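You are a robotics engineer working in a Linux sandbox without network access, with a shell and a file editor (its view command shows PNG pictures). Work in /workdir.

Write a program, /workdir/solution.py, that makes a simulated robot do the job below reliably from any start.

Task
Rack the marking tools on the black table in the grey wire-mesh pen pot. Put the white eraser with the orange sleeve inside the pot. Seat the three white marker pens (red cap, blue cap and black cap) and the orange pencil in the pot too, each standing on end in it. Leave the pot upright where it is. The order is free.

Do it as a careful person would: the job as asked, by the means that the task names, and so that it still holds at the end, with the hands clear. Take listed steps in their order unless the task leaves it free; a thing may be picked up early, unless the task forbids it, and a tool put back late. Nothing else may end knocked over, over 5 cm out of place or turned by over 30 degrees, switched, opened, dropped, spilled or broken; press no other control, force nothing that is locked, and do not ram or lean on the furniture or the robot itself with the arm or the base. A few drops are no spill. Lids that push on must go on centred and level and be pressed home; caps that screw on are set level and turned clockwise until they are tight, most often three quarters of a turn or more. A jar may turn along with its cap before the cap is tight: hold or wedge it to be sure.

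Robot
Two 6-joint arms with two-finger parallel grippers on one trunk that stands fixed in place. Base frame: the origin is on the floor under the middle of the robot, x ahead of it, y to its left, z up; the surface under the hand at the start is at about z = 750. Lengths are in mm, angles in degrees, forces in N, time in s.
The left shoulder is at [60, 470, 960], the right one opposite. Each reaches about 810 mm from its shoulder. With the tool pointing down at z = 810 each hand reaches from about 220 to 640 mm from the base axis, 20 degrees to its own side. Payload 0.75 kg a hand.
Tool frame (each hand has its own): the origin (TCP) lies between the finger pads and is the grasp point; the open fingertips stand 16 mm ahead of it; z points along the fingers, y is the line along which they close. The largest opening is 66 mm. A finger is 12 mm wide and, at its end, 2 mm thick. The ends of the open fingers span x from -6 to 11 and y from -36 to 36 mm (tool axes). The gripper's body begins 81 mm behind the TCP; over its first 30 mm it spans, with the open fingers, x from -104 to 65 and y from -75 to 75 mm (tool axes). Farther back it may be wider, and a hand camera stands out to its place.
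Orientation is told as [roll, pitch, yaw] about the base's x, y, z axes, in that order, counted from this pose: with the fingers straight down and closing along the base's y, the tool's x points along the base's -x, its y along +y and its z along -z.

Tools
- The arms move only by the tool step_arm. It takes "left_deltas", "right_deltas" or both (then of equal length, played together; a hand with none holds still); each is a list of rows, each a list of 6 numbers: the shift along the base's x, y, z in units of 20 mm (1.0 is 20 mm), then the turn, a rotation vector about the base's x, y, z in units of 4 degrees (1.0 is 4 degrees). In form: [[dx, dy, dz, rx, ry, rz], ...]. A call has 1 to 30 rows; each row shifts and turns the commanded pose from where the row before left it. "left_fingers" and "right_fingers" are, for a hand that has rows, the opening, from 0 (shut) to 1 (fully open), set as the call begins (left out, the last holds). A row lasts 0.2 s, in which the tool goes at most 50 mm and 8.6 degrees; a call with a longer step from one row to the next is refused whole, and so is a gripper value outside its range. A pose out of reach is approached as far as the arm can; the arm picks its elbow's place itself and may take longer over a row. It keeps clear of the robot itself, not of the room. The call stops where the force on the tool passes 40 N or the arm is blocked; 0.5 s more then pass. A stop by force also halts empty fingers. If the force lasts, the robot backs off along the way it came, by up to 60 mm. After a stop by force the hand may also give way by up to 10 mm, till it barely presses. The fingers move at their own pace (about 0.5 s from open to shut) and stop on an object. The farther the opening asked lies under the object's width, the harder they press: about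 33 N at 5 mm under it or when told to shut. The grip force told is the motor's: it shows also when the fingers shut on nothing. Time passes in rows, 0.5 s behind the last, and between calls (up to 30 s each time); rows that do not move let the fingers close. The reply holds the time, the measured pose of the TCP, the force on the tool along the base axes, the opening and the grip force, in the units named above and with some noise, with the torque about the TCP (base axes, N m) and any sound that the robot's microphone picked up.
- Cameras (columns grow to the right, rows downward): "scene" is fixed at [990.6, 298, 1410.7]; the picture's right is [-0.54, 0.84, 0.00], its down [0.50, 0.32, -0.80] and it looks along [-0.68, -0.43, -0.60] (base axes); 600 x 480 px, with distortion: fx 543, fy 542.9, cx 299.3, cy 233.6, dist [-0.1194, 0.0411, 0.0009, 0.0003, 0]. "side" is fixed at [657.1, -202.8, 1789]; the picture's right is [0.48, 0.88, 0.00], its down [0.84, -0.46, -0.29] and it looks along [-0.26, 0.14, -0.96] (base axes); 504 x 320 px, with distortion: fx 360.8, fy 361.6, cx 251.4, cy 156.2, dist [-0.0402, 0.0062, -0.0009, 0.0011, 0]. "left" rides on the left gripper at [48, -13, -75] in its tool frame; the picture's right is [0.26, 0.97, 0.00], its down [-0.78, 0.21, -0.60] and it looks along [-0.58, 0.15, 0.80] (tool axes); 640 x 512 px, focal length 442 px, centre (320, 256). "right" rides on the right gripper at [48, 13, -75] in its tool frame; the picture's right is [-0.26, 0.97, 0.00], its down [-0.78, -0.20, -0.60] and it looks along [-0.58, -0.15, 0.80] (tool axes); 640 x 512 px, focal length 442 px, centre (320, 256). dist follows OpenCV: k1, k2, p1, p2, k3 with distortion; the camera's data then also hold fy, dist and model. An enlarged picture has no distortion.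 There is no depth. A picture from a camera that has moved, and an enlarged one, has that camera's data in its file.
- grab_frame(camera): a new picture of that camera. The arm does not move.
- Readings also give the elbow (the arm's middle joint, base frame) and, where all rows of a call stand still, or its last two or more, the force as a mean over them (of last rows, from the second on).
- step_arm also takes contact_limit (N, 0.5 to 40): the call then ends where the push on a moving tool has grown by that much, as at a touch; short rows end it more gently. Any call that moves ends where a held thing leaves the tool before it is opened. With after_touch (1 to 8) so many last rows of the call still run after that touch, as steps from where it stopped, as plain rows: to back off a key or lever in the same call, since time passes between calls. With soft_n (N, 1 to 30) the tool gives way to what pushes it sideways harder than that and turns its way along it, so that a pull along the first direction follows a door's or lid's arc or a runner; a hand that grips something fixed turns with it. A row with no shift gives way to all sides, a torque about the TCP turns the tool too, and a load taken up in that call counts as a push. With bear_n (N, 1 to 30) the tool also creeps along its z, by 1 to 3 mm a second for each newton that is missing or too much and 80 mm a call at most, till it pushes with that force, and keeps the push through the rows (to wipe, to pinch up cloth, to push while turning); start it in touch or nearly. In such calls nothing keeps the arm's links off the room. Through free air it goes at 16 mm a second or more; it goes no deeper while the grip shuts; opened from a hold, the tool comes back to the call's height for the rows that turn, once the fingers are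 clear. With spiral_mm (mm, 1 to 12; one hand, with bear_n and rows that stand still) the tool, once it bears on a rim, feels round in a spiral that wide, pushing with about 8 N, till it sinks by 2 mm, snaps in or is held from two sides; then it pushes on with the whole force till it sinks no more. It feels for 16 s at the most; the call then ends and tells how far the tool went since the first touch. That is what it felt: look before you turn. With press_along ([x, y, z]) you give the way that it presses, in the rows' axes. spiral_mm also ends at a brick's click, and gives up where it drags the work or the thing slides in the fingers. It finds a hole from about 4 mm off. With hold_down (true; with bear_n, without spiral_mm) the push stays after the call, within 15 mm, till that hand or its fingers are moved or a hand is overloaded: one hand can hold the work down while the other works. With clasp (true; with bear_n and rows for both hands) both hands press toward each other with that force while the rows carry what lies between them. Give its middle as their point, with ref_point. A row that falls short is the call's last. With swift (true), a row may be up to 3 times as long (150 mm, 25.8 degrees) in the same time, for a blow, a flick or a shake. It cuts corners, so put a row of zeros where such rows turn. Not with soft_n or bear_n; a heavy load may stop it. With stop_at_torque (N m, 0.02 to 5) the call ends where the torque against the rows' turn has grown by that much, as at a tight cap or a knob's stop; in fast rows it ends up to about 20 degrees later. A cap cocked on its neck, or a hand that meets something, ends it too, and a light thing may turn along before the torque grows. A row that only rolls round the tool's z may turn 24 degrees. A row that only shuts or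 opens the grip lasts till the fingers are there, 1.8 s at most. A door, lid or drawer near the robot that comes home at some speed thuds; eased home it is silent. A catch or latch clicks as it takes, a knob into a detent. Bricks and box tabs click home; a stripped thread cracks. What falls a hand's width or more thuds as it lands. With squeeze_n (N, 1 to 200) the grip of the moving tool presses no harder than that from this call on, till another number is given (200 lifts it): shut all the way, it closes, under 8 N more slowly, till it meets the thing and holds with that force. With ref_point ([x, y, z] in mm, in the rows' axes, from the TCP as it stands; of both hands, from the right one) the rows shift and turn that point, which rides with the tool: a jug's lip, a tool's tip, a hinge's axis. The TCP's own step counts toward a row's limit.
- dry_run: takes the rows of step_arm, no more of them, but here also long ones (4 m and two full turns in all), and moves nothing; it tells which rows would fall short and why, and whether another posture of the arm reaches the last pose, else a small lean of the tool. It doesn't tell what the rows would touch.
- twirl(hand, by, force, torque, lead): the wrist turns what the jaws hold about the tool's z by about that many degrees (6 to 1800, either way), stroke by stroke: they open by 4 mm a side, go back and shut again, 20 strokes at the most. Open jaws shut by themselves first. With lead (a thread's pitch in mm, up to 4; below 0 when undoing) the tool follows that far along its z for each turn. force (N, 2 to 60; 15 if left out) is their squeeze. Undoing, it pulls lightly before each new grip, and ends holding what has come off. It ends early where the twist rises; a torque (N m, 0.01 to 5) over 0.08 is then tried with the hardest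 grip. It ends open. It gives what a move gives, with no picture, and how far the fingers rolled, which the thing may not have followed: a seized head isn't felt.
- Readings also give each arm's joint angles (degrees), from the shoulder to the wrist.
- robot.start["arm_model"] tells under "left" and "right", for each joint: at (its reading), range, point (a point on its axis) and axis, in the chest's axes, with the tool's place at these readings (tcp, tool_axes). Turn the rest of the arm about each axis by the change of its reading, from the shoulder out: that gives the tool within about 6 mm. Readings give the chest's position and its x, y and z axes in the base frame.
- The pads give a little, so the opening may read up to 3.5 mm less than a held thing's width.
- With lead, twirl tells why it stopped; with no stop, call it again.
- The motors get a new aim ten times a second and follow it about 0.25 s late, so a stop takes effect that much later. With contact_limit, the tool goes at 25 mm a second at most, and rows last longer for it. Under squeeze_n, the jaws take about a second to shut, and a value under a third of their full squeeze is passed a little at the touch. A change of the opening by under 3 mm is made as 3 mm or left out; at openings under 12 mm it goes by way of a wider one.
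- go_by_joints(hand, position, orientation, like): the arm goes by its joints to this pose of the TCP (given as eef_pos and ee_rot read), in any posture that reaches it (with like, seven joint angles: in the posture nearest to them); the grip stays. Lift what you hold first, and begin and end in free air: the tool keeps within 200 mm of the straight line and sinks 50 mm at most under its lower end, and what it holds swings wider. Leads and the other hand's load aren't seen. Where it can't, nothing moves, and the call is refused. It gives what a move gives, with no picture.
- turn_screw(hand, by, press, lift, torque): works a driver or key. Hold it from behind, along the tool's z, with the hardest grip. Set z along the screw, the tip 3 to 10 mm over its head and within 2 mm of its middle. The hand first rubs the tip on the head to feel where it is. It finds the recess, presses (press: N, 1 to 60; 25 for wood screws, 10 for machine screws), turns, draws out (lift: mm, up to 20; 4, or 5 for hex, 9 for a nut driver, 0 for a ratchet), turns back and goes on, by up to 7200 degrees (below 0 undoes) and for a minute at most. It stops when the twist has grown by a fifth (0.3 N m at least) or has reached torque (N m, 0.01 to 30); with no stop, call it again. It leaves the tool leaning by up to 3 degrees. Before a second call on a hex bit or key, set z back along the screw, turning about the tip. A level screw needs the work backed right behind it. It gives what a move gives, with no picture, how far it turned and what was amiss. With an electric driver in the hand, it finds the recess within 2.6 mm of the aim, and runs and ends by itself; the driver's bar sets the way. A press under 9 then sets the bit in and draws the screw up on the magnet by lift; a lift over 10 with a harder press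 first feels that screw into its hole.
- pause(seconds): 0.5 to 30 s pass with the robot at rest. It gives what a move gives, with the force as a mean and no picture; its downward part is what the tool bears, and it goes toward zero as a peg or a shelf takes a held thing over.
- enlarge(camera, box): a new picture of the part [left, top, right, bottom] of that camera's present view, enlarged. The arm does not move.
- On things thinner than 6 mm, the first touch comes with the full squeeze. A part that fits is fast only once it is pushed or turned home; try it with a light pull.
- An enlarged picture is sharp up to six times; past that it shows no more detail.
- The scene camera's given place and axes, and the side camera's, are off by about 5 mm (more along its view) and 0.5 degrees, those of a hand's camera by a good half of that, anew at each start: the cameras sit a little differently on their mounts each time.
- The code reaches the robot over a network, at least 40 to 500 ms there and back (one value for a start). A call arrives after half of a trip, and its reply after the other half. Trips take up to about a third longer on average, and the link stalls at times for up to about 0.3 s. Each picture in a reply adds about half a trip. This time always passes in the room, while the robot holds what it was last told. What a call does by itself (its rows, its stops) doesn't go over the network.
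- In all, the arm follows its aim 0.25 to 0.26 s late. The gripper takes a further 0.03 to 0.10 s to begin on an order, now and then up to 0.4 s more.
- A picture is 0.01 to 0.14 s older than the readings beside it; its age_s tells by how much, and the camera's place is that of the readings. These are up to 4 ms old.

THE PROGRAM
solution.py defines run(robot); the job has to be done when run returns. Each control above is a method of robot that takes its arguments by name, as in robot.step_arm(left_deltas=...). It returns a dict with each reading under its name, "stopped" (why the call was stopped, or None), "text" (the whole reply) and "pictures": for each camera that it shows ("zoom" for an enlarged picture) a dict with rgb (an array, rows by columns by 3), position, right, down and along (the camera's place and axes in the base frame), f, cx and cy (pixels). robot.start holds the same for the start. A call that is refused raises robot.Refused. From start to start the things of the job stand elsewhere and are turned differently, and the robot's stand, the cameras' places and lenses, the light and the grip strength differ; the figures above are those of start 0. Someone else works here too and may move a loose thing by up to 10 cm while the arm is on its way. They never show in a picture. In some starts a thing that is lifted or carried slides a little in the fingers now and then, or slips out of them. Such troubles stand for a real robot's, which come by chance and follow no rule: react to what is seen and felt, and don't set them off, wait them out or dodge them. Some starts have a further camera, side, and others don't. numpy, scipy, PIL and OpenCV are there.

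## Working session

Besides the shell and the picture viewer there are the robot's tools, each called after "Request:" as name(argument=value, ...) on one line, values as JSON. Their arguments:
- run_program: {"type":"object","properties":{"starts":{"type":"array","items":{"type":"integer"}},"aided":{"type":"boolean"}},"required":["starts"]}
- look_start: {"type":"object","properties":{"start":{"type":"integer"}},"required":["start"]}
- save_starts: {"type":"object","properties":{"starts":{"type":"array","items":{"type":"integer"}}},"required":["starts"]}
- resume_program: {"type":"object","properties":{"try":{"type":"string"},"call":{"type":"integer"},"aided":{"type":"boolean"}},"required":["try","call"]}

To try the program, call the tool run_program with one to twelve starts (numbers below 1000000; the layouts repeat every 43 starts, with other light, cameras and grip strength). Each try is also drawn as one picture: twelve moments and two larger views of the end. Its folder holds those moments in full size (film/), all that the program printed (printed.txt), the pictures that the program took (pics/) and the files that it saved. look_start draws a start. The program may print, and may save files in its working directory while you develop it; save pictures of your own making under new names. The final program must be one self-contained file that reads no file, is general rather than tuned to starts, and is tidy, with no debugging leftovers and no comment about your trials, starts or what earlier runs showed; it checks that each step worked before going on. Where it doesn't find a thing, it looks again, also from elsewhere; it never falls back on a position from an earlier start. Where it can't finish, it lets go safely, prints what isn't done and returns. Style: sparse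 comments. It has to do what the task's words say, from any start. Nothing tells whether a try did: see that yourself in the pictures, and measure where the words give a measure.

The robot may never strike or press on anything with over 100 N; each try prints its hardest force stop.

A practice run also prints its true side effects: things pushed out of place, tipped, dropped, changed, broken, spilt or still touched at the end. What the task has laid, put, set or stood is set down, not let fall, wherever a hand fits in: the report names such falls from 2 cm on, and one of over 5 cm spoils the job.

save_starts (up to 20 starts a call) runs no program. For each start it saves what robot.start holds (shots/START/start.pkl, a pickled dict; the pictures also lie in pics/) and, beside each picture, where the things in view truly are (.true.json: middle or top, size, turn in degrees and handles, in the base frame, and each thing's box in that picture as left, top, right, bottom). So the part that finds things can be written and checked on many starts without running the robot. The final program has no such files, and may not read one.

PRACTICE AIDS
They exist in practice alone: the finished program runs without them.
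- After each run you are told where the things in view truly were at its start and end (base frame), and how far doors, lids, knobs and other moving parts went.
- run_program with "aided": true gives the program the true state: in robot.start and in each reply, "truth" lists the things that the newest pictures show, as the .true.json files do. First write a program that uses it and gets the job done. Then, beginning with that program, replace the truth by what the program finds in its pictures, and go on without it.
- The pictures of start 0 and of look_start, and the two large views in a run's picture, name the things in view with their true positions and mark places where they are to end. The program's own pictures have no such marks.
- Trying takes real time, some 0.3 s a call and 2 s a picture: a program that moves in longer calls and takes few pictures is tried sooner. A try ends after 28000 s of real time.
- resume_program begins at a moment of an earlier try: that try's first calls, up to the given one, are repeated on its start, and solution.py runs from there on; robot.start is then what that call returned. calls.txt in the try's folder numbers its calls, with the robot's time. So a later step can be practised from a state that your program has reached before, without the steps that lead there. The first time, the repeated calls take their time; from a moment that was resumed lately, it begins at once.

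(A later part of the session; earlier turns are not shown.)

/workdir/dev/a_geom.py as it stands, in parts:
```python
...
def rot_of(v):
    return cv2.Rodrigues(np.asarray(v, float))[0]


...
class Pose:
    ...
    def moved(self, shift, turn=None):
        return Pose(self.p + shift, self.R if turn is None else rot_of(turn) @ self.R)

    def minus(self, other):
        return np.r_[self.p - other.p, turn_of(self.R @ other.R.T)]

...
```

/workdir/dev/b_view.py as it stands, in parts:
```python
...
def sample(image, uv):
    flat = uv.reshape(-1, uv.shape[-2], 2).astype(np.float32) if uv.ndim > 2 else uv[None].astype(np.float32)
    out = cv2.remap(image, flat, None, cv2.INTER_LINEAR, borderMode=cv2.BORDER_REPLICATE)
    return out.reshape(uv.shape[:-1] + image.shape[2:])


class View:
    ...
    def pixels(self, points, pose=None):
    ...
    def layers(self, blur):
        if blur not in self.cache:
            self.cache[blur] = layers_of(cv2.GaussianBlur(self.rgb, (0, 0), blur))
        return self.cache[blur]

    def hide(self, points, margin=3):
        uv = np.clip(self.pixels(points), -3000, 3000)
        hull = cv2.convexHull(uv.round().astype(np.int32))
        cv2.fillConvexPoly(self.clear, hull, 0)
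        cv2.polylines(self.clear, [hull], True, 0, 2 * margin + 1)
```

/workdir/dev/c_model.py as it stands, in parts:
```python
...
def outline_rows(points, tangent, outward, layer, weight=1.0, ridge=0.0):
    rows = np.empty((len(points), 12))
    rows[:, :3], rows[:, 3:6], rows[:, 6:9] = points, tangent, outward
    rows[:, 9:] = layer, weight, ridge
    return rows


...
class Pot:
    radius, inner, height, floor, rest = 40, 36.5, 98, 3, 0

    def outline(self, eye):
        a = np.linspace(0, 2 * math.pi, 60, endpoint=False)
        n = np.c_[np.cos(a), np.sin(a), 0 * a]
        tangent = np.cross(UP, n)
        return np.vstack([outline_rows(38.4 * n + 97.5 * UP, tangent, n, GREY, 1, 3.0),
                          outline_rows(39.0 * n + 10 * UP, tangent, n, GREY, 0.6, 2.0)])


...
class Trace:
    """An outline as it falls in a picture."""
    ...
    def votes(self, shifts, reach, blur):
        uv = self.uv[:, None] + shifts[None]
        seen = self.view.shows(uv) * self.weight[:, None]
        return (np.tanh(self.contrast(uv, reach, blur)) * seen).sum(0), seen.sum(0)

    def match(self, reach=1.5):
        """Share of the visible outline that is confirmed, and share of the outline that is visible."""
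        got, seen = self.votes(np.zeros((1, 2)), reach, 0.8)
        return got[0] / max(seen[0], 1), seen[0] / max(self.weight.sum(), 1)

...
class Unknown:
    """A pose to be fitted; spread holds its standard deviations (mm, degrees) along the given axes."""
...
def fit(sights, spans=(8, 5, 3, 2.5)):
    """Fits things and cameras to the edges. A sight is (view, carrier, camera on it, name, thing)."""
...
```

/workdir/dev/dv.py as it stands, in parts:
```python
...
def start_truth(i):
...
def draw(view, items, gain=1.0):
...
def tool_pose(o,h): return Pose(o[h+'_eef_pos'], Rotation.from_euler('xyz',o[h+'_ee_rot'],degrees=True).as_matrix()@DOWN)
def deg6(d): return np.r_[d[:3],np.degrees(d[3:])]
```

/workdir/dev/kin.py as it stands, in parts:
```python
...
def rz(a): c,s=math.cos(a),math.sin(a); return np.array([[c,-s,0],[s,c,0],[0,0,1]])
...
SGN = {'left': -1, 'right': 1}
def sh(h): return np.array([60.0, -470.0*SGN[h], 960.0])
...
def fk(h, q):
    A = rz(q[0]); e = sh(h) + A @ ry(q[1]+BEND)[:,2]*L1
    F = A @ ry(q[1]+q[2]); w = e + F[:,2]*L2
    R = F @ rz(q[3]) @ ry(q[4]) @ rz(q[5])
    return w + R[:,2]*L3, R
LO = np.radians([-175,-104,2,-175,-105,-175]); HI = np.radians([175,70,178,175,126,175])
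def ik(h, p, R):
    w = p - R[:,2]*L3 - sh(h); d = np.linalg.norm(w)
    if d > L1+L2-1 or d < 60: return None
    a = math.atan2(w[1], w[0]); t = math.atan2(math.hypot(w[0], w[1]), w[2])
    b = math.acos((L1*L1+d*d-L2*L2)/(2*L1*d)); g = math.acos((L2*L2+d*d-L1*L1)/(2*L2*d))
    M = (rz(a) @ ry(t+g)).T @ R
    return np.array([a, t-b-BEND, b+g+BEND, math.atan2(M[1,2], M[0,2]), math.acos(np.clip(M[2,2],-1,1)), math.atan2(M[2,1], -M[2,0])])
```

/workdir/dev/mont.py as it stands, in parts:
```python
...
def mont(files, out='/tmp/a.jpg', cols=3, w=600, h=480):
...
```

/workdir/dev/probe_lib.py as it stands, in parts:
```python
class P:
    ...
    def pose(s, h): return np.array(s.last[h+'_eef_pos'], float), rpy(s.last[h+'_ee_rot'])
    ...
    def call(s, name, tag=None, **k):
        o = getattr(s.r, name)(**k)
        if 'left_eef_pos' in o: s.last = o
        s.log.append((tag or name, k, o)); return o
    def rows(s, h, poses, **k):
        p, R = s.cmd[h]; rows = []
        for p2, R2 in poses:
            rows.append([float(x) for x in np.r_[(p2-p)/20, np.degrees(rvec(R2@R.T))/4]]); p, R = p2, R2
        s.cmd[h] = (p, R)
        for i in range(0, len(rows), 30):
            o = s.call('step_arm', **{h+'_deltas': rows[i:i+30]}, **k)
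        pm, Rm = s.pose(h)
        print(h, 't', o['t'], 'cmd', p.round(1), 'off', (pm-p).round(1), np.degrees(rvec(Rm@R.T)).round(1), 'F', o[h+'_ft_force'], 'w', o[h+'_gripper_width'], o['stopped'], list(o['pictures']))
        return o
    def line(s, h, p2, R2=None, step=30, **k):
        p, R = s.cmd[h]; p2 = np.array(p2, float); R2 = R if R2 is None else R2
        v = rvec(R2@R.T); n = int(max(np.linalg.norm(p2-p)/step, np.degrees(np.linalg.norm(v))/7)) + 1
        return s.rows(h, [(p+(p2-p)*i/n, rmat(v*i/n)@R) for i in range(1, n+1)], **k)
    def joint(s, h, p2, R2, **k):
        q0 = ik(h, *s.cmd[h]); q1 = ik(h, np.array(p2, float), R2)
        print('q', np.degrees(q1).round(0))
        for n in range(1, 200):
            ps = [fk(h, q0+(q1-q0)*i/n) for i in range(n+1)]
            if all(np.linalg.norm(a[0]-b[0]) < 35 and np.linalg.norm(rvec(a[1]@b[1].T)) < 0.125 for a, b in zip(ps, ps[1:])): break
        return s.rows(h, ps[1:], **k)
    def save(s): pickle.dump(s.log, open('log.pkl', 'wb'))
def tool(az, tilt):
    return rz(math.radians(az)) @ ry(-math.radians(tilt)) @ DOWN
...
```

View /tmp/a.jpg

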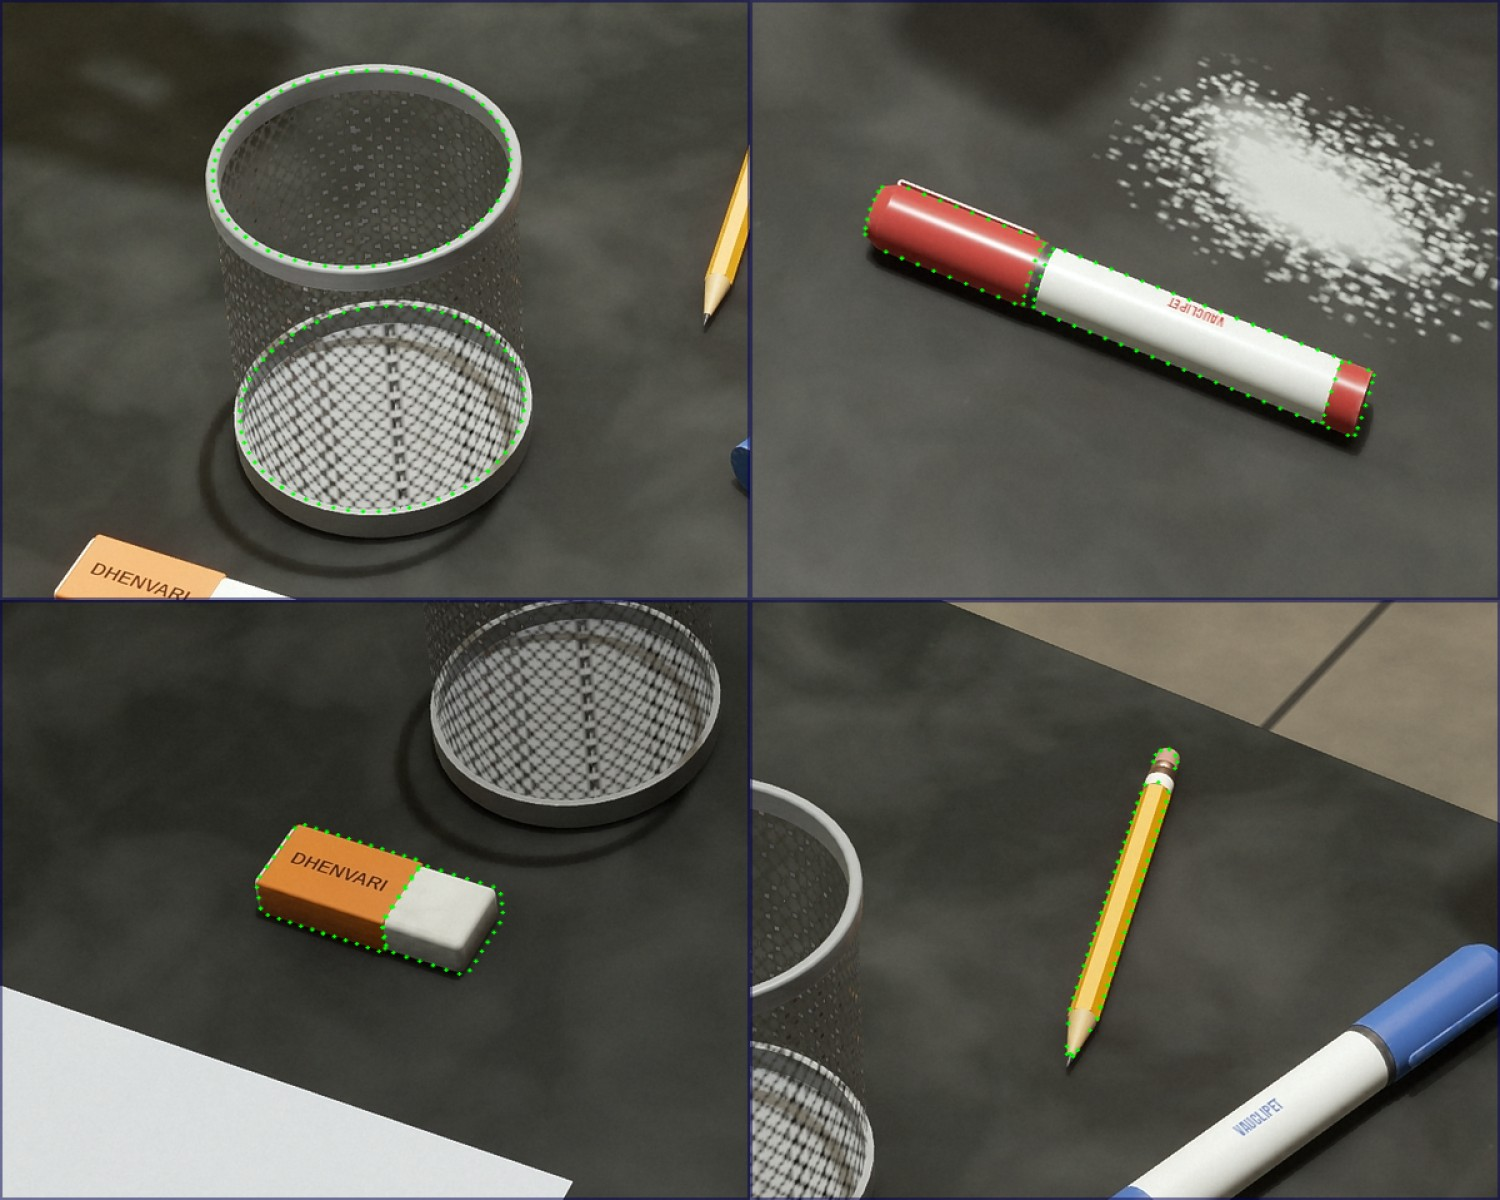

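```bash
cd /workdir/dev && cat > t2.py <<'E'
for f in ('a_geom','b_view','c_model','dv'): exec(open(f+'.py').read())
from scipy.optimize import minimize
s,tr=start_truth(0)
c=json.load(open(f'../runs/003_start0/pics/001_zoom.json')); c['rgb']=cv2.imread(f'../runs/003_start0/pics/001_zoom.png')[...,::-1]
v=View(c)
a=np.linspace(0,2*np.pi,200); n=np.c_[np.cos(a),np.sin(a),0*a]
def sc(x,y,r,z,w):
    f=lambda r: sample(v.layers(0.8)[GREY],v.pixels(n*r+[x,y,750+z]))
    return np.mean(f(r)-.5*f(r+w)-.5*f(r-w))
r=minimize(lambda p:-sc(p[0],p[1],p[2],97.7,2.5),[501.6,-125,39],method='Nelder-Mead'); print(r.x.round(2).tolist(),r.fun)
x,y=r.x[:2]
for z0 in (8,10,12):
  r=minimize(lambda p:-sc(x,y,p[0],p[1],1.5),[40.3,z0],method='Nelder-Mead'); print(r.x.round(2).tolist(),r.fun)
  r=minimize(lambda p:-sc(x+p[2],y+p[3],p[0],p[1],1.5),[40.3,z0,.1,.1],method='Nelder-Mead'); print(r.x.round(2).tolist(),r.fun)
# unrolled profiles
k=12
ims=[]
for z in (97.7,10):
  R,A=np.meshgrid(np.arange(30*k,50*k)/k,np.linspace(0,2*np.pi,700))
  uv=v.pixels(np.stack([x+R*np.cos(A),y+R*np.sin(A),750+z+0*R],-1))
  im=sample(v.rgb,uv)[...,::-1].astype(np.uint8).copy()
  for r in range(30,50,2): cv2.line(im,((r-30)*k,0),((r-30)*k,700),(0,255,0) if r==40 else (0,90,0),1)
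  ims.append(im)
p=cv2.imread('../runs/004_start0/pics/028_right.png')[130:390,230:490]
cv2.imwrite('/tmp/a.jpg',np.hstack(ims+[cv2.resize(p,(700,700),interpolation=cv2.INTER_CUBIC)]))
E
python3 t2.py
```

```text
[501.47, -124.33, 39.3] -132.5684814453125
[43.72, 6.82] -13.163244247436523
[43.69, 7.0, 0.1, 0.1] -13.159420013427734
[39.89, 10.81] -78.07630157470703
[39.89, 10.96, 0.1, 0.09] -78.08595275878906
[39.89, 10.81] -78.06573486328125
[39.88, 10.97, 0.11, 0.1] -77.8197250366211
```

View /tmp/a.jpg

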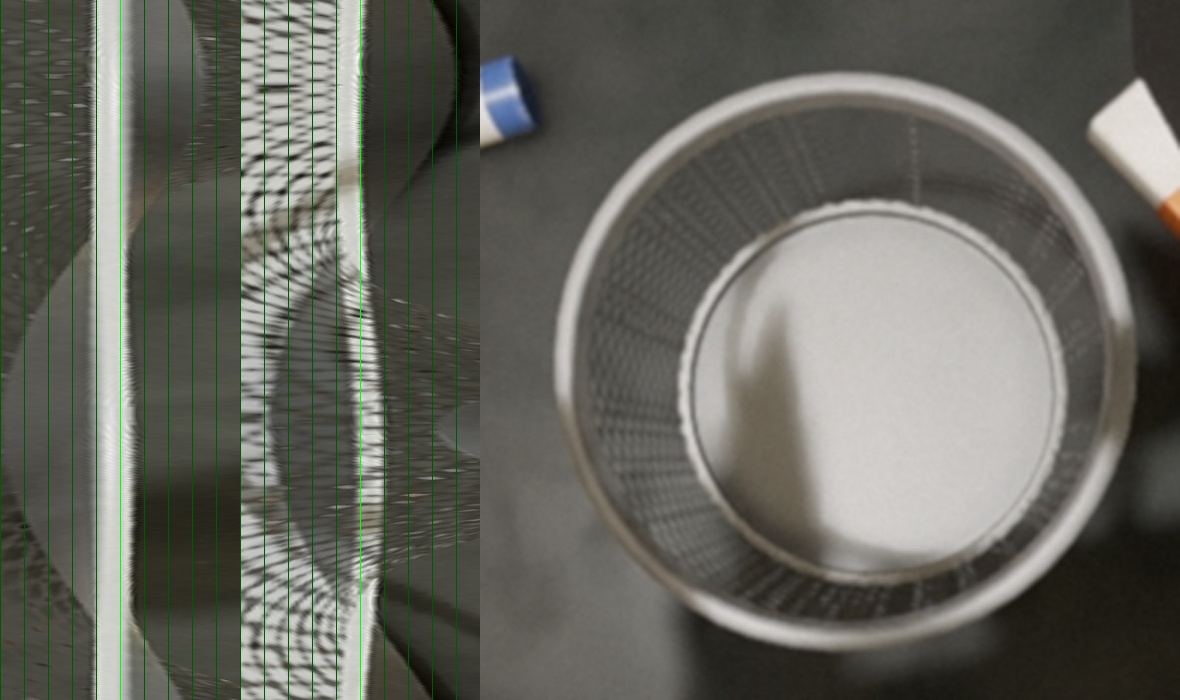

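```bash
cd /workdir/dev && python3 - <<'E'
s=open('c_model.py').read()
s=s.replace("""outline_rows(38.4 * n + 97.5 * UP, tangent, n, GREY, 1, 3.0),
                          outline_rows(39.0 * n + 10 * UP, tangent, n, GREY, 0.6, 2.0)])""","""outline_rows(39.3 * n + 97.6 * UP, tangent, n, GREY, 1, 3.0),
                          outline_rows(40.7 * n + 10.8 * UP, tangent, n, GREY, 0.7)])""").replace("radius, inner, height, floor, rest = 40, 36.5, 98, 3, 0","radius, inner, height, floor, rest = 41, 37.5, 98, 2, 0")
s+='''# Cross sections of a finger: tool z, least and greatest x, inner and outer face from the gap's side.
FINGER = np.array([(16, -3, 8, 0, 2), (-30, -20, 18.5, 4.6, 24), (-38, -23, 20.5, 5.4, 26),
                   (-42, -25, 27, 5.8, 27), (-50, -26, 31, 6.6, 27.5), (-56, -22, 29, 7.2, 27.5)])


def finger_corners(section, side, opening):
    z, x0, x1, y0, y1 = section
    return [(x, side * (opening / 2 + y), z) for x in (x0, x1) for y in (y0, y1)]


def hide_fingers(view, tool, opening):
    for side in (-1, 1):
        for a, b in zip(FINGER, FINGER[1:]):
            view.hide(tool(finger_corners(a, side, opening) + finger_corners(b, side, opening)), 5)


def grid(reach, step):
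    t = np.arange(-round(reach / step), round(reach / step) + 1) * step
    return np.stack(np.meshgrid(t, t), -1).reshape(-1, 2)


'''
open('c_model.py','w').write(s)
E
cat > t3.py <<'E'
for f in ('a_geom','b_view','c_model','dv'): exec(open(f+'.py').read())
def true_cam(v,tool,tr,verbose=True):
    mount=tool.inv()@v.pose
    best=(-1e9,)
    G=grid(60,3)
    for roll in (-5,-2.5,0,2.5,5):
        cam=v.pose.moved(0,v.pose.R[:,2]*rad(roll)); tot=0
        for n,P in tr.items():
            g,s=Trace(v,n,P,cam).votes(G,3,2); tot=tot+g
        k=np.argmax(tot)
        if tot[k]>best[0]: best=(tot[k],cam,G[k])
    _,cam,sft=best
    cam=cam.moved(0,cam.R@vec(sft[1],-sft[0],0)/v.f[0])
    car=Unknown(cam@mount.inv(),[15,15,15,6,6,6],prior=tool)
    th={n:Unknown(P,[.5,.5,0,0,0,.3]) for n,P in tr.items()}
    fit([(v,car,mount,n,u) for n,u in th.items()],(12,8,8,5,3,2.5))
    return car,mount,th
if __name__=='__main__':
  s,tr=start_truth(0)
  log=pickle.load(open('../runs/004_start0/log.pkl','rb')); ims=[]
  for tag,a,o in log:
    if 'left_eef_pos' in o: last=o
    if tag=='grab_frame':
        h=a['camera']; v=View(o['pictures'][h]); tool=tool_pose(last,h); hide_fingers(v,tool,last[h+'_gripper_width'])
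        car,mount,th=true_cam(v,tool,tr)
        d=car.pose.minus(tool)
        print(h,np.array(last[h+'_joint angles']),'err',deg6(d),'tool',np.degrees(tool.R.T@d[3:]),'sd',deg6(np.sqrt(np.diag(car.cov))))
        ims.append(draw(v,[(n,u.pose,car.pose@mount) for n,u in th.items()]+[(n,u.pose,None,(0,0,255)) for n,u in th.items()]))
  mont(ims)
E
python3 t3.py
```

```text
left [50.5 38.2  0.  61.7  0.1 79.4 50.6] err [ 3.2  7.7 -3.7 -3.   3.6 -5. ] tool [3.  3.7 4.9] sd [3.1 1.9 1.6 0.6 1.2 0.3]
left [ 34.9  43.4   0.   62.4   1.1  76.1 -49.2] err [-0.3 -0.2 -5.9 -3.   2.1 -4. ] tool [ 2.4 -2.6  4.1] sd [0.7 0.8 1.3 0.2 0.2 0.1]
left [  16.6   36.5    0.    96.3   60.5   50.1 -109.7] err [ 9.  -3.5  4.3 -2.5 -3.3 -1.5] tool [-1.1 -2.7  3.3] sd [0.5 0.9 0.4 0.1 0.1 0.1]
left [  16.5   36.4    0.    96.4   60.5   50.  -109.7] err [ 9.  -1.5  5.1 -2.5 -3.4 -1.7] tool [-1.  -2.6  3.5] sd [0.7 1.3 0.6 0.2 0.2 0.2]
left [ 39.   42.3   0.   55.    1.8  83.2 -18.3] err [-0.   3.4 -8.3 -3.9  2.  -5.2] tool [ 3.8 -2.   5.3] sd [2.2 1.8 2.3 0.8 0.7 0.3]
left [39.7 42.7  0.  56.   0.2 81.7 58.2] err [-3.4 -0.3 -4.6 -1.   1.6 -4.7] tool [0.5 1.8 4.8] sd [10.   2.3  2.2  0.9  4.4  0.4]
left [39.7 42.7  0.  55.9  0.2 81.8 58.4] err [-3.5 -0.4 -4.5 -1.   1.5 -4.8] tool [0.4 1.7 4.8] sd [10.   2.4  2.3  1.   4.4  0.5]
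left [ 39.3  43.1   0.   53.6   1.4  84.4 -31.6] err [-1.1  2.2 -4.8 -2.8  2.  -4.4] tool [ 2.8 -1.8  4.5] sd [0.9 0.8 1.1 0.3 0.2 0.1]
right [ 29.2  23.9   0.   92.1  46.8  37.9 107.4] err [ 0.9 -3.2 -6.3 -0.   0.8  1.8] tool [ 1.8 -0.3 -0.8] sd [0.8 0.7 0.3 0.2 0.3 0.2]
```

View /tmp/a.jpg

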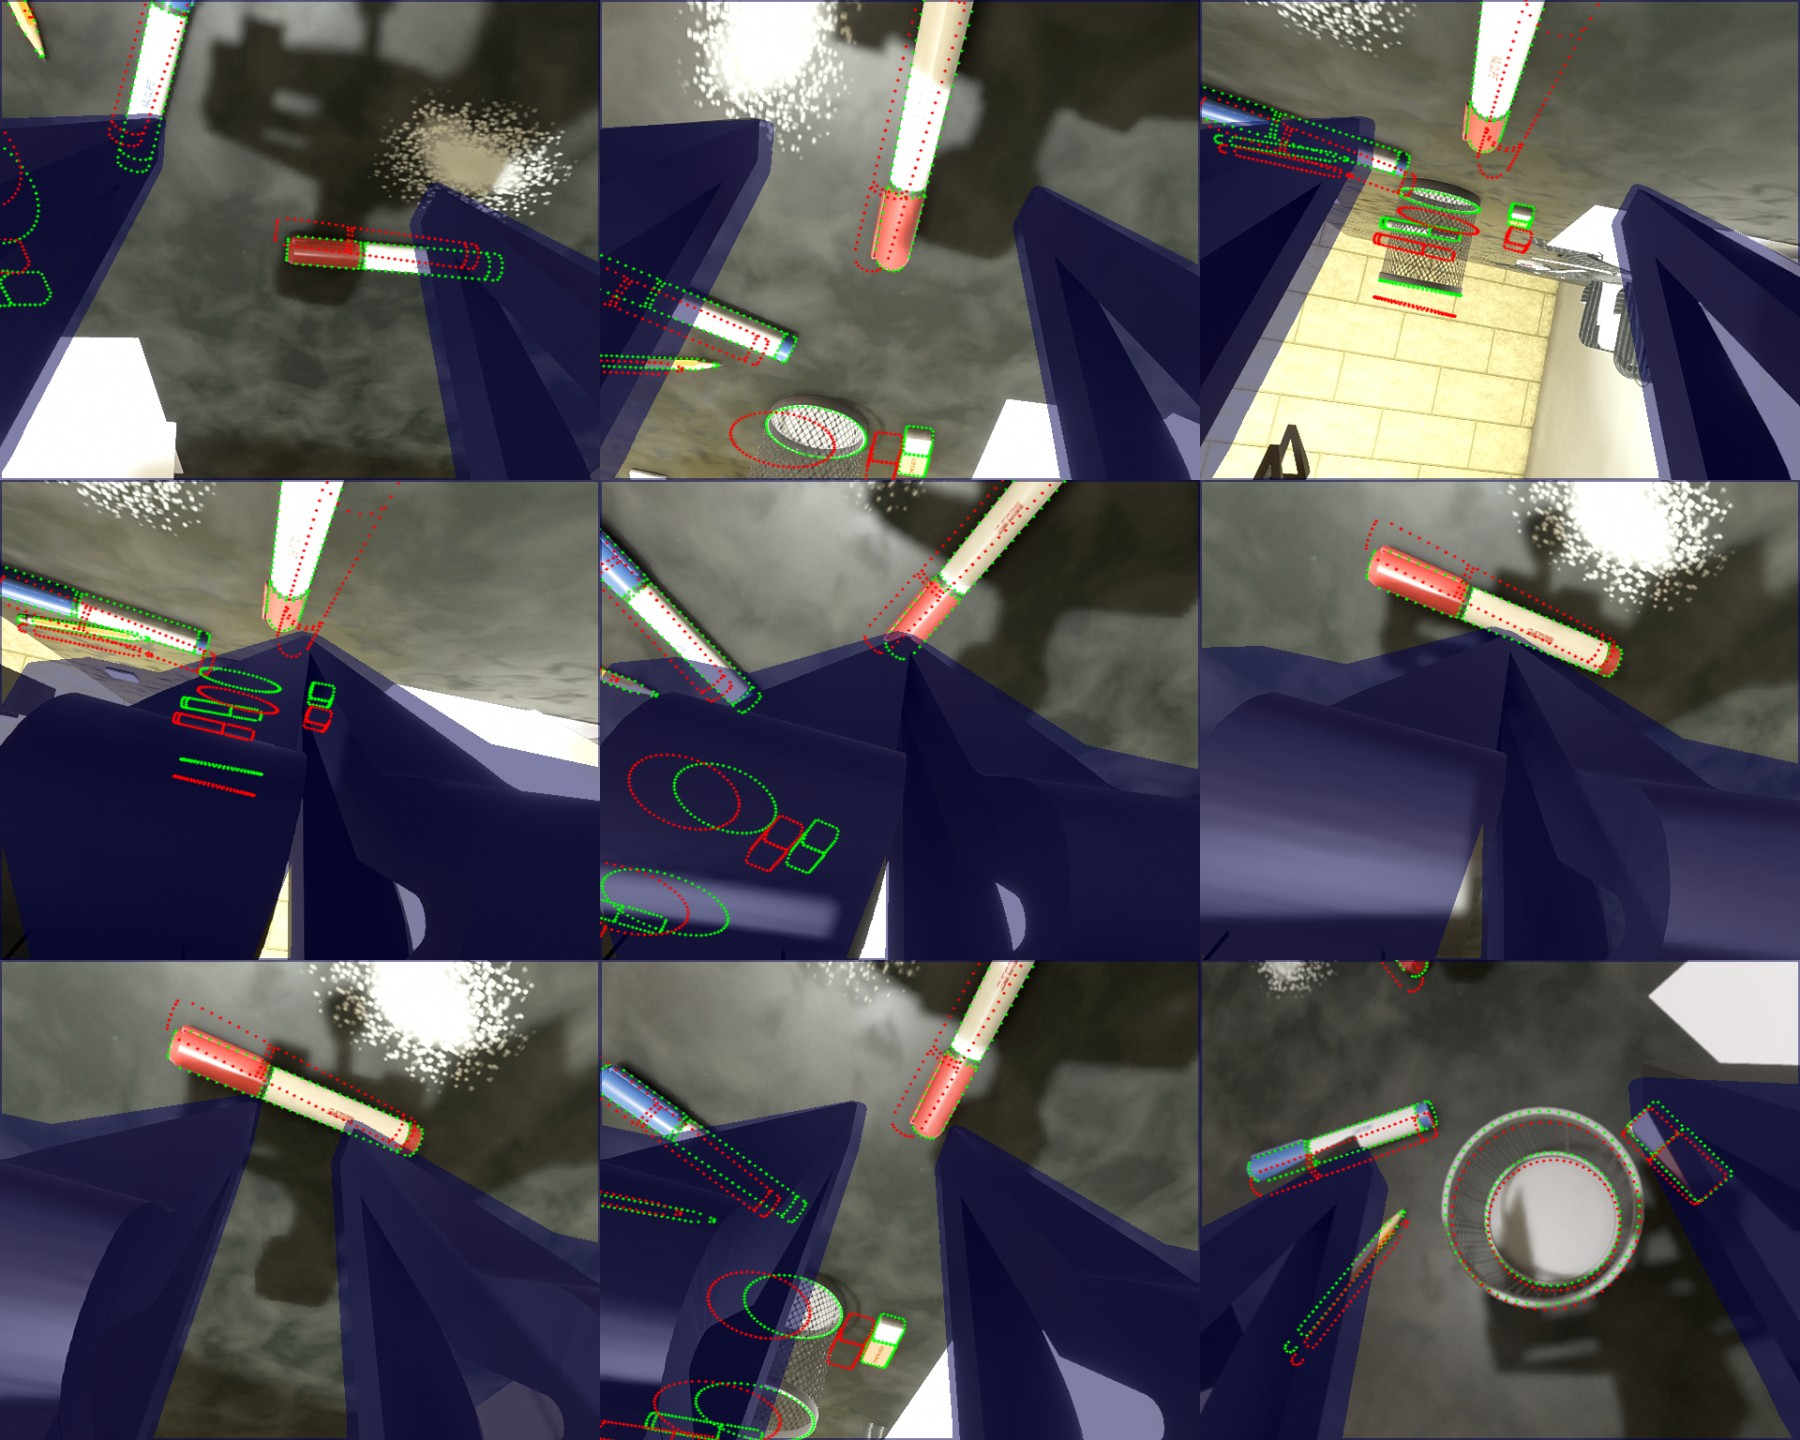

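```bash
cd /workdir/dev && cat > p3.py <<'E'
def run(robot):
    b = P(robot); rng = np.random.default_rng(1)
    pot = np.array([t['centre'] for t in robot.start['truth'] if t['name']=='pen pot'][0])
    park = {h: np.array([280, -500.*SGN[h], 1080]) for h in SGN}
    for h in SGN: b.joint(h, park[h], tool(0,0))
    for h in SGN:
        prev = ik(h, *b.cmd[h])
        cands = []
        while len(cands) < 22:
            look = np.r_[pot[:2]+rng.uniform(-120,60,2), 760]
            az0 = math.degrees(math.atan2(*(look-sh(h))[[1,0]]))
            if len(cands) % 2: R = tool(az0+rng.uniform(-90,90), rng.uniform(10,45)); d = rng.uniform(250,450)
            else: R = tool(az0+rng.choice([-1,1])*rng.uniform(25,70), rng.uniform(20,50))@rz(math.pi); d = rng.uniform(220,330)
            v = R@np.array([-.4,0,.92]); p = look - v*d
            if p[2] < 920 or p[0] < 230: continue
            q = ik(h, p, R)
            if q is None or np.any(q < LO+.15) or np.any(q > HI-.1) or q[4] < .45 or q[2] < .5: continue
            cands.append((q[5], p, R))
        cands.sort(key=lambda c: c[0])
        for _, p, R in cands:
            q0 = ik(h, *b.cmd[h]); q1 = ik(h, p, R)
            if min(fk(h, q0+(q1-q0)*t)[0][2] for t in np.linspace(0,1,10)) < 900: 
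                print('skip'); continue
            b.joint(h, p, R); b.log[-1] = b.log[-1] + (ik(h, *b.cmd[h]),)
            b.call('grab_frame', camera=h)
        for d in ([3,0,0],[3,0,0],[3,0,0],[3,0,0],[-3,0,0],[-3,0,0],[-3,0,0],[-3,0,0],[0,0,3],[0,0,3],[0,0,3],[0,0,3],[0,0,3],[0,0,-3],[0,0,-3],[0,0,-3],[0,0,-3],[0,0,-3],[0,0,-3],[0,0,-3],[0,3,0],[0,3,0],[0,3,0],[0,-3,0],[0,-3,0],[0,-3,0]):
            b.line(h, b.cmd[h][0]+d); b.log[-1] = b.log[-1] + (ik(h, *b.cmd[h]),)
        b.call('grab_frame', camera=h)
        b.joint(h, park[h], tool(0,0))
    b.save()
E
cat kin.py probe_lib.py p3.py | sed "s/        print(h, 't'/        if o['stopped']: print(h, 't'/; /print('q'/d" > ../solution.py
```

```text
(no output)
```

Request:
run_program(starts=[22,27], aided=true)

```text
start 22: the program ran to its end; ended at 189 s after 146 calls; force stops 0; side effects: none; picture: runs/006_start22/film.png
truly, at the start (base frame, mm): eraser middle [537.0, -218.0, 756.0], turned 128.0 degrees; pen pot middle [455.0, 41.0, 799.0], turned -165.0 degrees; marker pen middle [589.0, 213.0, 759.0], turned -51.0 degrees; marker pen middle [295.0, 225.0, 759.0], turned 8.0 degrees; marker pen middle [421.0, -145.0, 759.0], turned -123.0 degrees; orange pencil middle [291.0, -14.0, 753.0], turned 55.0 degrees; white tailor's chalk middle [330.0, -150.0, 753.0], turned -90.0 degrees
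truly, at the end (base frame, mm): eraser middle [537.0, -218.0, 756.0], turned 128.0 degrees; pen pot middle [455.0, 41.0, 799.0], turned -165.0 degrees; marker pen middle [589.0, 213.0, 759.0], turned -51.0 degrees; marker pen middle [295.0, 225.0, 759.0], turned 8.0 degrees; marker pen middle [421.0, -145.0, 759.0], turned -123.0 degrees; orange pencil middle [291.0, -14.0, 753.0], turned 55.0 degrees

start 27: the program ran to its end; ended at 170 s after 147 calls; force stops 2, the hardest at 40 N; side effects: none; picture: runs/006_start27/film.png
truly, at the start (base frame, mm): eraser middle [484.0, -30.0, 756.0], turned -66.0 degrees; pen pot middle [400.0, -11.0, 799.0], turned -90.0 degrees; marker pen middle [511.0, 236.0, 759.0], turned 46.0 degrees; marker pen middle [296.0, 255.0, 759.0], turned -85.0 degrees; marker pen middle [371.0, -293.0, 759.0], turned -114.0 degrees; orange pencil middle [300.0, -103.0, 753.0], turned 47.0 degrees; white tailor's chalk middle [250.0, -211.0, 753.0], turned -90.0 degrees
truly, at the end (base frame, mm): eraser middle [484.0, -30.0, 756.0], turned -66.0 degrees; pen pot middle [400.0, -11.0, 799.0], turned -90.0 degrees; marker pen middle [511.0, 236.0, 759.0], turned 46.0 degrees; marker pen middle [296.0, 255.0, 759.0], turned -85.0 degrees; marker pen middle [371.0, -293.0, 759.0], turned -114.0 degrees; orange pencil middle [300.0, -103.0, 753.0], turned 47.0 degrees; white tailor's chalk middle [250.0, -211.0, 753.0], turned -90.0 degrees
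left t 67.3 cmd [ 305.6  -71.4 1067.1] off [  0.8  -3.5 -26.8] [4.5 1.1 0.4] F [7.8, -24.2, 10.1] w 65.9 stopped in row 1 (left hand): the force on the tool passed its limit at 40 N (the readings are from after the stop); the commanded pose is now the measured one []
left t 70.6 cmd [ 305.6  -68.4 1058.1] off [  0.8  -5.6 -38.9] [5.7 1.4 0.3] F [0.5, 0.2, 0.9] w 65.9 stopped in row 1 (left hand): the force on the tool passed its limit at 40 N (the readings are from after the stop); the commanded pose is now the measured one []
```

```bash
cd /workdir/dev && cat > t4.py <<'E'
exec(open('t3.py').read().split("if __name__")[0])
import kin
from scipy.optimize import least_squares
res={}
for st in (22,27):
  s,tr=start_truth(st)
  log=pickle.load(open(f'../runs/006_start{st}/log.pkl','rb'))
  D={'left':[],'right':[]}; M={'left':[],'right':[]}
  for e in log:
    tag,a,o=e[:3]
    if 'left_eef_pos' in o: last=o
    if len(e)>3:
        h='left' if 'left_deltas' in a else 'right'; T=tool_pose(o,h); q=kin.ik(h,T.p,T.R); M[h].append((e[3],q,o[h+'_ft_force']))
    if tag=='grab_frame':
        h=a['camera']; v=View(o['pictures'][h]); tool=tool_pose(last,h); hide_fingers(v,tool,last[h+'_gripper_width'])
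        car,mount,th=true_cam(v,tool,tr)
        sc=sum(np.prod(Trace(v,n,u.pose,car.pose@mount).match()) for n,u in th.items())
        D[h].append((kin.ik(h,tool.p,tool.R),tool,car.pose,car.cov,sc))
  res[st]=(D,M)
pickle.dump(res,open('cal.pkl','wb'))
for h in HANDS:
  M=res[22][1][h]
  print(h)
  for i in range(1,len(M)): 
    if i<12 or i>21: print(np.degrees(M[i][0]-M[i-1][0]), np.array2string(np.degrees(M[i][1]-M[i][0]),precision=2), M[i][2])
  break
E
python3 t4.py
```

```text
left
[ -4.  -29.6  44.8  -9.  -21.    2.9] [-0.64  1.04 -1.06  3.07  0.77 -3.08] [12.8, -8.6, 1.4]
[  4.2  23.9 -50.    5.1  34.7   3.3] [-0.52 -0.41 -0.03  1.22  0.12 -1.57] [-17.8, 10.6, -8.9]
[-5.   5.3 -2.3 -1.  -0.7  5. ] [-0.19 -0.35  0.15  1.43  0.53 -1.51] [-16.7, 14.6, -5.0]
[ 4.6 -6.7  6.7 -8.5  4.7 10. ] [-0.62  2.05 -1.53  1.63  0.23 -1.78] [18.7, -15.0, 4.1]
[ 1.   2.6  0.   8.7 -1.5  0.2] [-0.43 -0.56 -0.46  0.66  0.47 -1.27] [3.5, -1.7, 5.3]
[-42.8   1.8   4.5  49.   -2.1   7.4] [-0.08 -0.78  0.66  0.24 -0.28 -0.23] [-0.1, -1.7, 4.5]
[ 20.5 -26.   14.3 -17.1   1.4  75.3] [-0.    1.34 -0.6  -0.52 -0.3  -0.04] [8.8, -14.5, 4.7]
[  2.7 -17.5  39.6   0.7 -32.1   5.4] [ 0.57  0.68 -1.14 -1.55  1.29  1.16] [7.6, -9.9, 3.2]
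[  3.1   5.  -19.   -9.9  22.3  37.3] [ 0.66 -0.28 -0.36 -1.26  0.95  0.42] [-8.4, 7.8, -7.8]
[ 13.4   3.7  24.  -21.5 -31.   36.6] [ 0.28 -0.75 -1.02 -0.18  2.56 -0.07] [0.3, -0.7, 6.3]
[19.1  4.1 -3.9 -5.5  4.1 13.9] [ 0.29 -0.3  -0.24 -0.15  2.01 -0.16] [-12.1, 3.5, -0.8]
[ 0.3  0.3 -0.5 -0.2 -0.   0.4] [-0.27  2.89 -2.76 -0.41  3.77  0.67] [-1.1, 0.2, -5.3]
[ 0.3  0.3 -0.5 -0.2 -0.   0.4] [-0.38  2.49 -2.55 -0.41  3.82  0.57] [-3.5, 3.4, -7.2]
[ 0.3  0.3 -0.5 -0.2 -0.   0.4] [-0.31  2.12 -2.25 -0.44  3.68  0.57] [-4.9, 4.6, -6.0]
[ 0.3  0.3 -0.5 -0.2 -0.   0.4] [-0.31  1.82 -2.72 -0.4   3.81  0.59] [-7.0, 9.9, -7.0]
[-0.3 -0.3  0.5  0.2  0.  -0.4] [ 0.03  2.17 -3.23 -0.6   3.77  0.92] [6.6, -10.1, 5.8]
[-0.3 -0.3  0.5  0.2  0.  -0.4] [ 0.04  2.44 -3.3  -0.79  3.67  1.01] [7.3, -11.1, 5.0]
[-0.3 -0.3  0.5  0.2  0.  -0.4] [ 0.1   2.79 -3.25 -0.83  3.66  1.02] [8.8, -13.5, 5.4]
[-0.3 -0.3  0.5  0.2  0.  -0.4] [ 0.04  3.09 -3.33 -0.74  3.69  1.03] [11.3, -16.3, 4.4]
[ 0.   0.  -0.6 -0.1  0.5  0.3] [-0.02  3.05 -2.57 -0.64  3.31  0.75] [2.1, -1.8, -6.3]
[ 0.   0.  -0.6 -0.1  0.5  0.3] [ 0.    3.05 -2.45 -0.54  3.27  0.68] [-0.2, 2.0, -8.5]
[ 0.   0.  -0.6 -0.1  0.5  0.3] [-0.04  2.98 -2.28 -0.42  3.13  0.55] [0.0, 1.7, -9.4]
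[ 0.   0.  -0.6 -0.1  0.5  0.3] [-0.02  2.92 -2.38 -0.42  3.12  0.62] [-1.2, 2.4, -9.0]
[ 0.   0.  -0.6 -0.1  0.5  0.3] [-0.    2.88 -2.46 -0.42  3.22  0.68] [-1.8, 3.2, -8.9]
[ 0.  -0.   0.6  0.1 -0.5 -0.3] [-0.    2.9  -3.11 -0.57  3.77  0.9 ] [7.6, -12.5, 4.3]
[ 0.  -0.   0.6  0.1 -0.5 -0.3] [-0.01  2.92 -3.51 -0.62  3.83  1.06] [7.9, -13.7, 5.9]
[ 0.  -0.   0.6  0.1 -0.5 -0.3] [-0.06  2.91 -3.4  -0.69  3.82  1.01] [8.6, -15.2, 6.5]
[ 0.  -0.   0.6  0.1 -0.5 -0.3] [-0.02  2.88 -3.22 -0.78  3.73  1.02] [9.3, -15.2, 5.7]
[ 0.  -0.   0.6  0.1 -0.5 -0.3] [-0.06  2.91 -3.22 -0.8   3.86  0.99] [9.9, -15.5, 5.1]
[ 0.   0.   0.6  0.1 -0.5 -0.3] [-0.03  2.87 -3.18 -0.74  3.65  1.  ] [9.9, -14.2, 6.1]
[ 0.   0.   0.6  0.1 -0.5 -0.3] [-0.06  2.82 -2.89 -0.72  3.57  0.88] [8.6, -15.0, 5.9]
[ 0.2 -0.5  0.7 -0.  -0.3  0.1] [-0.16  3.13 -2.92 -0.72  3.56  0.87] [9.5, -18.3, 4.9]
[ 0.2 -0.5  0.7 -0.  -0.3  0.1] [-0.3   3.28 -3.16 -0.65  3.75  0.68] [10.1, -17.5, 5.4]
[ 0.2 -0.5  0.7 -0.  -0.3  0.1] [-0.23  3.21 -3.17 -0.64  3.7   0.68] [9.8, -18.1, 4.6]
[-0.2  0.5 -0.7  0.   0.3 -0.1] [-0.01  2.68 -2.46 -0.69  3.43  0.81] [0.4, -0.8, -4.2]
[-0.2  0.5 -0.7  0.   0.3 -0.1] [ 0.13  2.08 -2.22 -0.76  3.14  0.9 ] [-3.0, 7.9, -7.5]
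[-0.2  0.5 -0.7  0.   0.3 -0.1] [ 0.22  1.55 -2.09 -0.79  3.08  1.06] [-5.8, 12.1, -7.7]
```

```bash
cd /workdir/dev && cat > t5.py <<'E'
for f in ('a_geom','b_view','c_model','dv'): exec(open(f+'.py').read())
import kin
res=pickle.load(open('cal.pkl','rb'))
log=pickle.load(open(f'../runs/006_start22/log.pkl','rb'))
for i,e in enumerate([e for e in log if len(e)>3][:24]):
    o=e[2]; h='left'; c=Pose(*kin.fk(h,e[3])); print(len(e[1]['left_deltas']),o['t'],deg6(tool_pose(o,h).minus(c)),np.degrees(e[3]).round(), [l for l in o['text'].split('\n') if not l.startswith(('left_','right_','chest','t:','left joints'))])
from scipy.optimize import least_squares
for st in res:
  for h in HANDS:
    D=[d for d in res[st][0][h] if d[4]>1.2]
    def model(x,q):
        F=kin.fk(h,q+np.radians(x[:6])); return Pose(*F)@Pose(x[6:9],rot_of(np.radians(x[9:12])))
    def r(x):
        out=[]
        for q,tool,T,cov,sc in D:
            L=np.linalg.cholesky(np.linalg.inv(cov+np.diag([.5,.5,.5,.002,.002,.002])**2)); out.append(L.T@T.minus(model(x,q)))
        return np.r_[np.concatenate(out),x[:6]/3,x[6:9]/2,x[9:12]/.3]
    x=least_squares(r,np.zeros(12),loss='soft_l1').x
    E=np.array([deg6(T.minus(model(x,q))) for q,_,T,_,_ in D]); E0=np.array([deg6(T.minus(t)) for q,t,T,_,_ in D])
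    print(st,h,len(D),x,'raw',np.sqrt((E0**2).mean(0)),'res',np.sqrt((E**2).mean(0)))
    if st==22 and h=='left':
        for d,e,e0 in zip(D,E,E0): print('   ',np.degrees(d[0]).round(),e0,e,round(d[4],1))
E
python3 t5.py
```

```text
16 11.5 [-0.7  2.7  0.1  1.8  0.1  0.2] [ -33.   32.   62.  -24.   70. -119.] []
5 13.7 [ 1.2  0.5 -6.   2.4  0.5  0.5] [ -37.    3.  107.  -33.   49. -116.] []
5 15.9 [-2.   0.   1.9  1.  -0.2  0.9] [ -33.   27.   57.  -28.   84. -113.] []
2 17.7 [-0.7  3.7 -0.2  1.5  0.   0.9] [ -38.   32.   55.  -29.   83. -108.] []
2 19.5 [  4.1  -3.8 -13.    2.2   0.6   0.7] [-33.  25.  62. -38.  88. -98.] []
2 21.1 [-2.4 -0.7  6.3  0.5 -0.3  0.5] [-32.  28.  62. -29.  86. -98.] []
11 24.5 [-0.4  1.5  3.7 -0.4 -0.3  0. ] [-75.  30.  66.  20.  84. -90.] []
8 27.4 [ 1.8 -5.8 -6.1  0.1  0.7 -0. ] [-55.   4.  80.   3.  86. -15.] []
4 29.4 [ 0.3 -1.6  1.3  0.   1.4 -0. ] [-52. -14. 120.   4.  53. -10.] []
5 31.6 [-1.6  1.5  3.7 -0.6  1.1  0.2] [-49.  -9. 101.  -6.  76.  28.] []
4 33.6 [-2.4 -0.2  8.9 -0.3  0.9 -0.6] [-35.  -5. 125. -28.  45.  64.] []
4 35.6 [-4.6  0.3  2.8 -0.3  1.4 -0.5] [-16.  -1. 121. -33.  49.  78.] []
7 38.3 [-0.7  2.4  1.9  0.   2.3  0.2] [-31.  33.  57. -20.  86.  81.] []
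3 40.1 [ 0.1 -5.1 -8.1  0.7  3.3 -0.1] [-29.  14.  77. -14.  87.  81.] []
4 42.2 [  3.4  -3.4 -12.3   0.2   3.9   0. ] [-17.  13.  66. -13. 101.  88.] []
13 46.0 [-1.   0.2  0.3  1.5  1.9  1.1] [-79.  35.  51.  43.  96.  90.] []
14 50.0 [-3.1  0.8 -0.9  0.6  1.9 -0.7] [-16.  46.  45. -34.  92.  94.] []
19 55.0 [  1.   -0.  -12.9   3.2   1.7   1.7] [-76.  13.  95.  44.  53. 103.] []
18 59.8 [-1.4  1.7 -1.3  0.7  1.9 -0.5] [-23.  52.  35. -30. 101. 105.] []
12 63.4 [  2.1  -5.4 -14.9   3.    2.4   1. ] [-67.  22.  63.  31.  84. 109.] []
3 65.2 [ 0.9  0.6 -1.1  1.7  1.4  0.4] [-72.  39.  32.  31. 100. 110.] []
4 67.2 [  0.8  -5.5 -10.4   2.9   1.9   1. ] [-58.  13.  78.  26.  66. 130.] []
1 68.6 [ -0.4  -2.3 -12.6   3.2   2.1   0.8] [-58.  13.  77.  25.  66. 131.] []
1 69.6 [ -1.9  -1.6 -10.5   3.    2.1   0.8] [-58.  13.  77.  25.  66. 131.] []
22 left 23 [ 0.3  1.  -1.2  1.5  2.8 -1.6 -1.8  1.9  4.1 -0.   0.2 -0. ] raw [6.3 5.8 7.1 2.7 1.9 1.8] res [2.4 3.2 1.8 0.4 0.5 0.2]
    [ -33.   33.   61.  -23.   72. -121.] [ 0.4  4.8 -9.5  2.6  2.7  0.6] [ 2.8 -3.2  1.7  0.3  0.7 -0. ] 1.6
    [ -38.    4.  106.  -30.   50. -119.] [ -2.4  -2.4 -12.2   3.6   2.2   0. ] [ 0.3 -5.8 -3.   1.7  0.1  0.2] 1.4
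    [ -33.   26.   57.  -27.   84. -115.] [-0.1  5.9 -9.8  2.8  2.3  0.7] [ 1.6 -2.3  1.2  0.2  0.4  0.1] 2.1
    [ -38.   32.   55.  -28.   84. -110.] [ 0.9  6.6 -9.2  3.1  2.   0.6] [ 2.2 -2.2  1.8  0.3  0.4  0.1] 2.1
    [ -34.   27.   60.  -36.   88. -100.] [  0.2   4.4 -10.2   3.5   2.3  -0. ] [ 2.3 -3.9  0.2  0.7  0.5 -0.1] 2.3
    [-33.  27.  61. -28.  87. -99.] [-0.1  6.5 -8.2  2.9  2.3  0.5] [ 1.8 -2.5  1.8  0.2  0.3  0. ] 1.4
    [-75.  29.  67.  20.  84. -91.] [11.7 11.6 -2.6  2.3 -1.1  2.5] [ 3.1  1.8  1.2  0.1 -0.2 -0.2] 2.5
    [-55.   5.  80.   2.  85. -15.] [ 9.5  8.3 -5.7  2.9  0.8  2. ] [ 2.7  0.6 -0.1 -0.   0.2 -0.2] 1.6
    [-51. -13. 119.   2.  55.  -9.] [ 8.9  5.9 -7.3  2.7  1.1  1.5] [ 2.3  0.1 -2.2 -0.   0.2 -0.1] 2.3
    [-48.  -9. 101.  -8.  77.  28.] [ 6.3  5.1 -5.8  3.3  1.2  1.5] [ 1.2  0.  -0.4  0.2  0.2 -0. ] 3.1
    [-35.  -6. 124. -28.  47.  64.] [ 0.2  0.1 -5.9  2.4  2.2  0. ] [-0.6 -0.6  0.1  0.3  0.   0.1] 2.7
    [-16.  -1. 121. -33.  51.  78.] [ 1.1 -4.8 -5.5  1.3  3.4 -0.4] [ 1.4 -4.9  0.2  0.1  0.6 -0.1] 2.4
    [-30.  34.  55. -21.  89.  80.] [ 0.7  2.3 -5.7  3.2  2.1  1. ] [ 0.7 -3.5  2.7  0.2  0.3  0.2] 2.1
    [-29.  17.  74. -15.  89.  81.] [ 1.3  2.4 -3.9  3.2  2.   1.2] [ 0.8 -3.1  2.7  0.3  0.2  0. ] 2.1
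    [-17.  16.  64. -14. 103.  88.] [ 0.4 -0.2 -6.3  2.7  2.5  1.6] [ 1.3 -5.8 -0.2  0.   0.2  0.2] 4.4
    [-79.  37.  47.  42. 100.  92.] [ 9.6  8.1 -1.3  0.8 -1.   3.2] [ 4.   1.4  2.7 -0.4  0.4 -0.3] 2.4
    [-16.  47.  42. -33.  95.  93.] [-1.4 -0.7 -5.2  2.9  2.9  0.3] [ 1.9 -5.8  3.4  0.3  0.4  0.1] 1.8
    [-76.  16.  93.  42.  57. 105.] [15.6  6.3 -3.3  1.4  0.   2.3] [ 6.5  2.8  0.9  0.1  1.4 -0.5] 1.4
    [-23.  55.  32. -30. 105. 104.] [-2.5  1.4 -5.5  3.6  2.6  0.4] [ 1.2 -5.1  2.3  0.6  0.7  0. ] 1.6
    [-67.  26.  59.  30.  88. 110.] [ 8.3  7.  -4.1  1.8 -0.2  2.8] [ 3.2  0.2  1.4 -0.   0.5 -0.4] 1.8
    [-72.  43.  24.  31. 105. 113.] [ 4.   8.3 -8.6  2.1 -0.1  3.4] [ 0.4  0.7 -1.3  0.6  0.3 -0.2] 3.0
    [-59.  16.  74.  25.  70. 131.] [ 7.9  5.9 -7.6  2.   0.3  2.7] [ 2.6 -0.6 -0.8  0.1  0.4 -0.2] 3.3
    [-58.  14.  77.  25.  68. 131.] [ 7.6  6.9 -7.6  1.9  0.3  2.7] [ 2.2  0.5 -0.7 -0.1  0.3 -0.2] 3.6
22 right 22 [-1.7  0.8 -1.2  3.3  2.6  1.5 -0.1  0.7  0.3 -0.1  0.2  0. ] raw [5.4 7.5 6.9 1.4 4.2 2.9] res [2.7 5.  2.6 0.8 0.5 0.5]
27 left 20 [ 1.   0.2 -0.4 -1.4  2.1  0.6 -1.7 -1.  -1.2 -0.2  0.   0. ] raw [4.1 7.3 2.8 0.9 2.3 0.7] res [2.7 1.9 1.  0.2 0.5 0.3]
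27 right 23 [ 1.   0.2 -0.1 -1.8 -1.2 -2.3 -0.1  1.2 -4.5 -0.3  0.  -0. ] raw [2.7 5.7 3.9 1.3 2.3 3.1] res [1.8 1.2 1.3 0.2 0.3 0.2]
```

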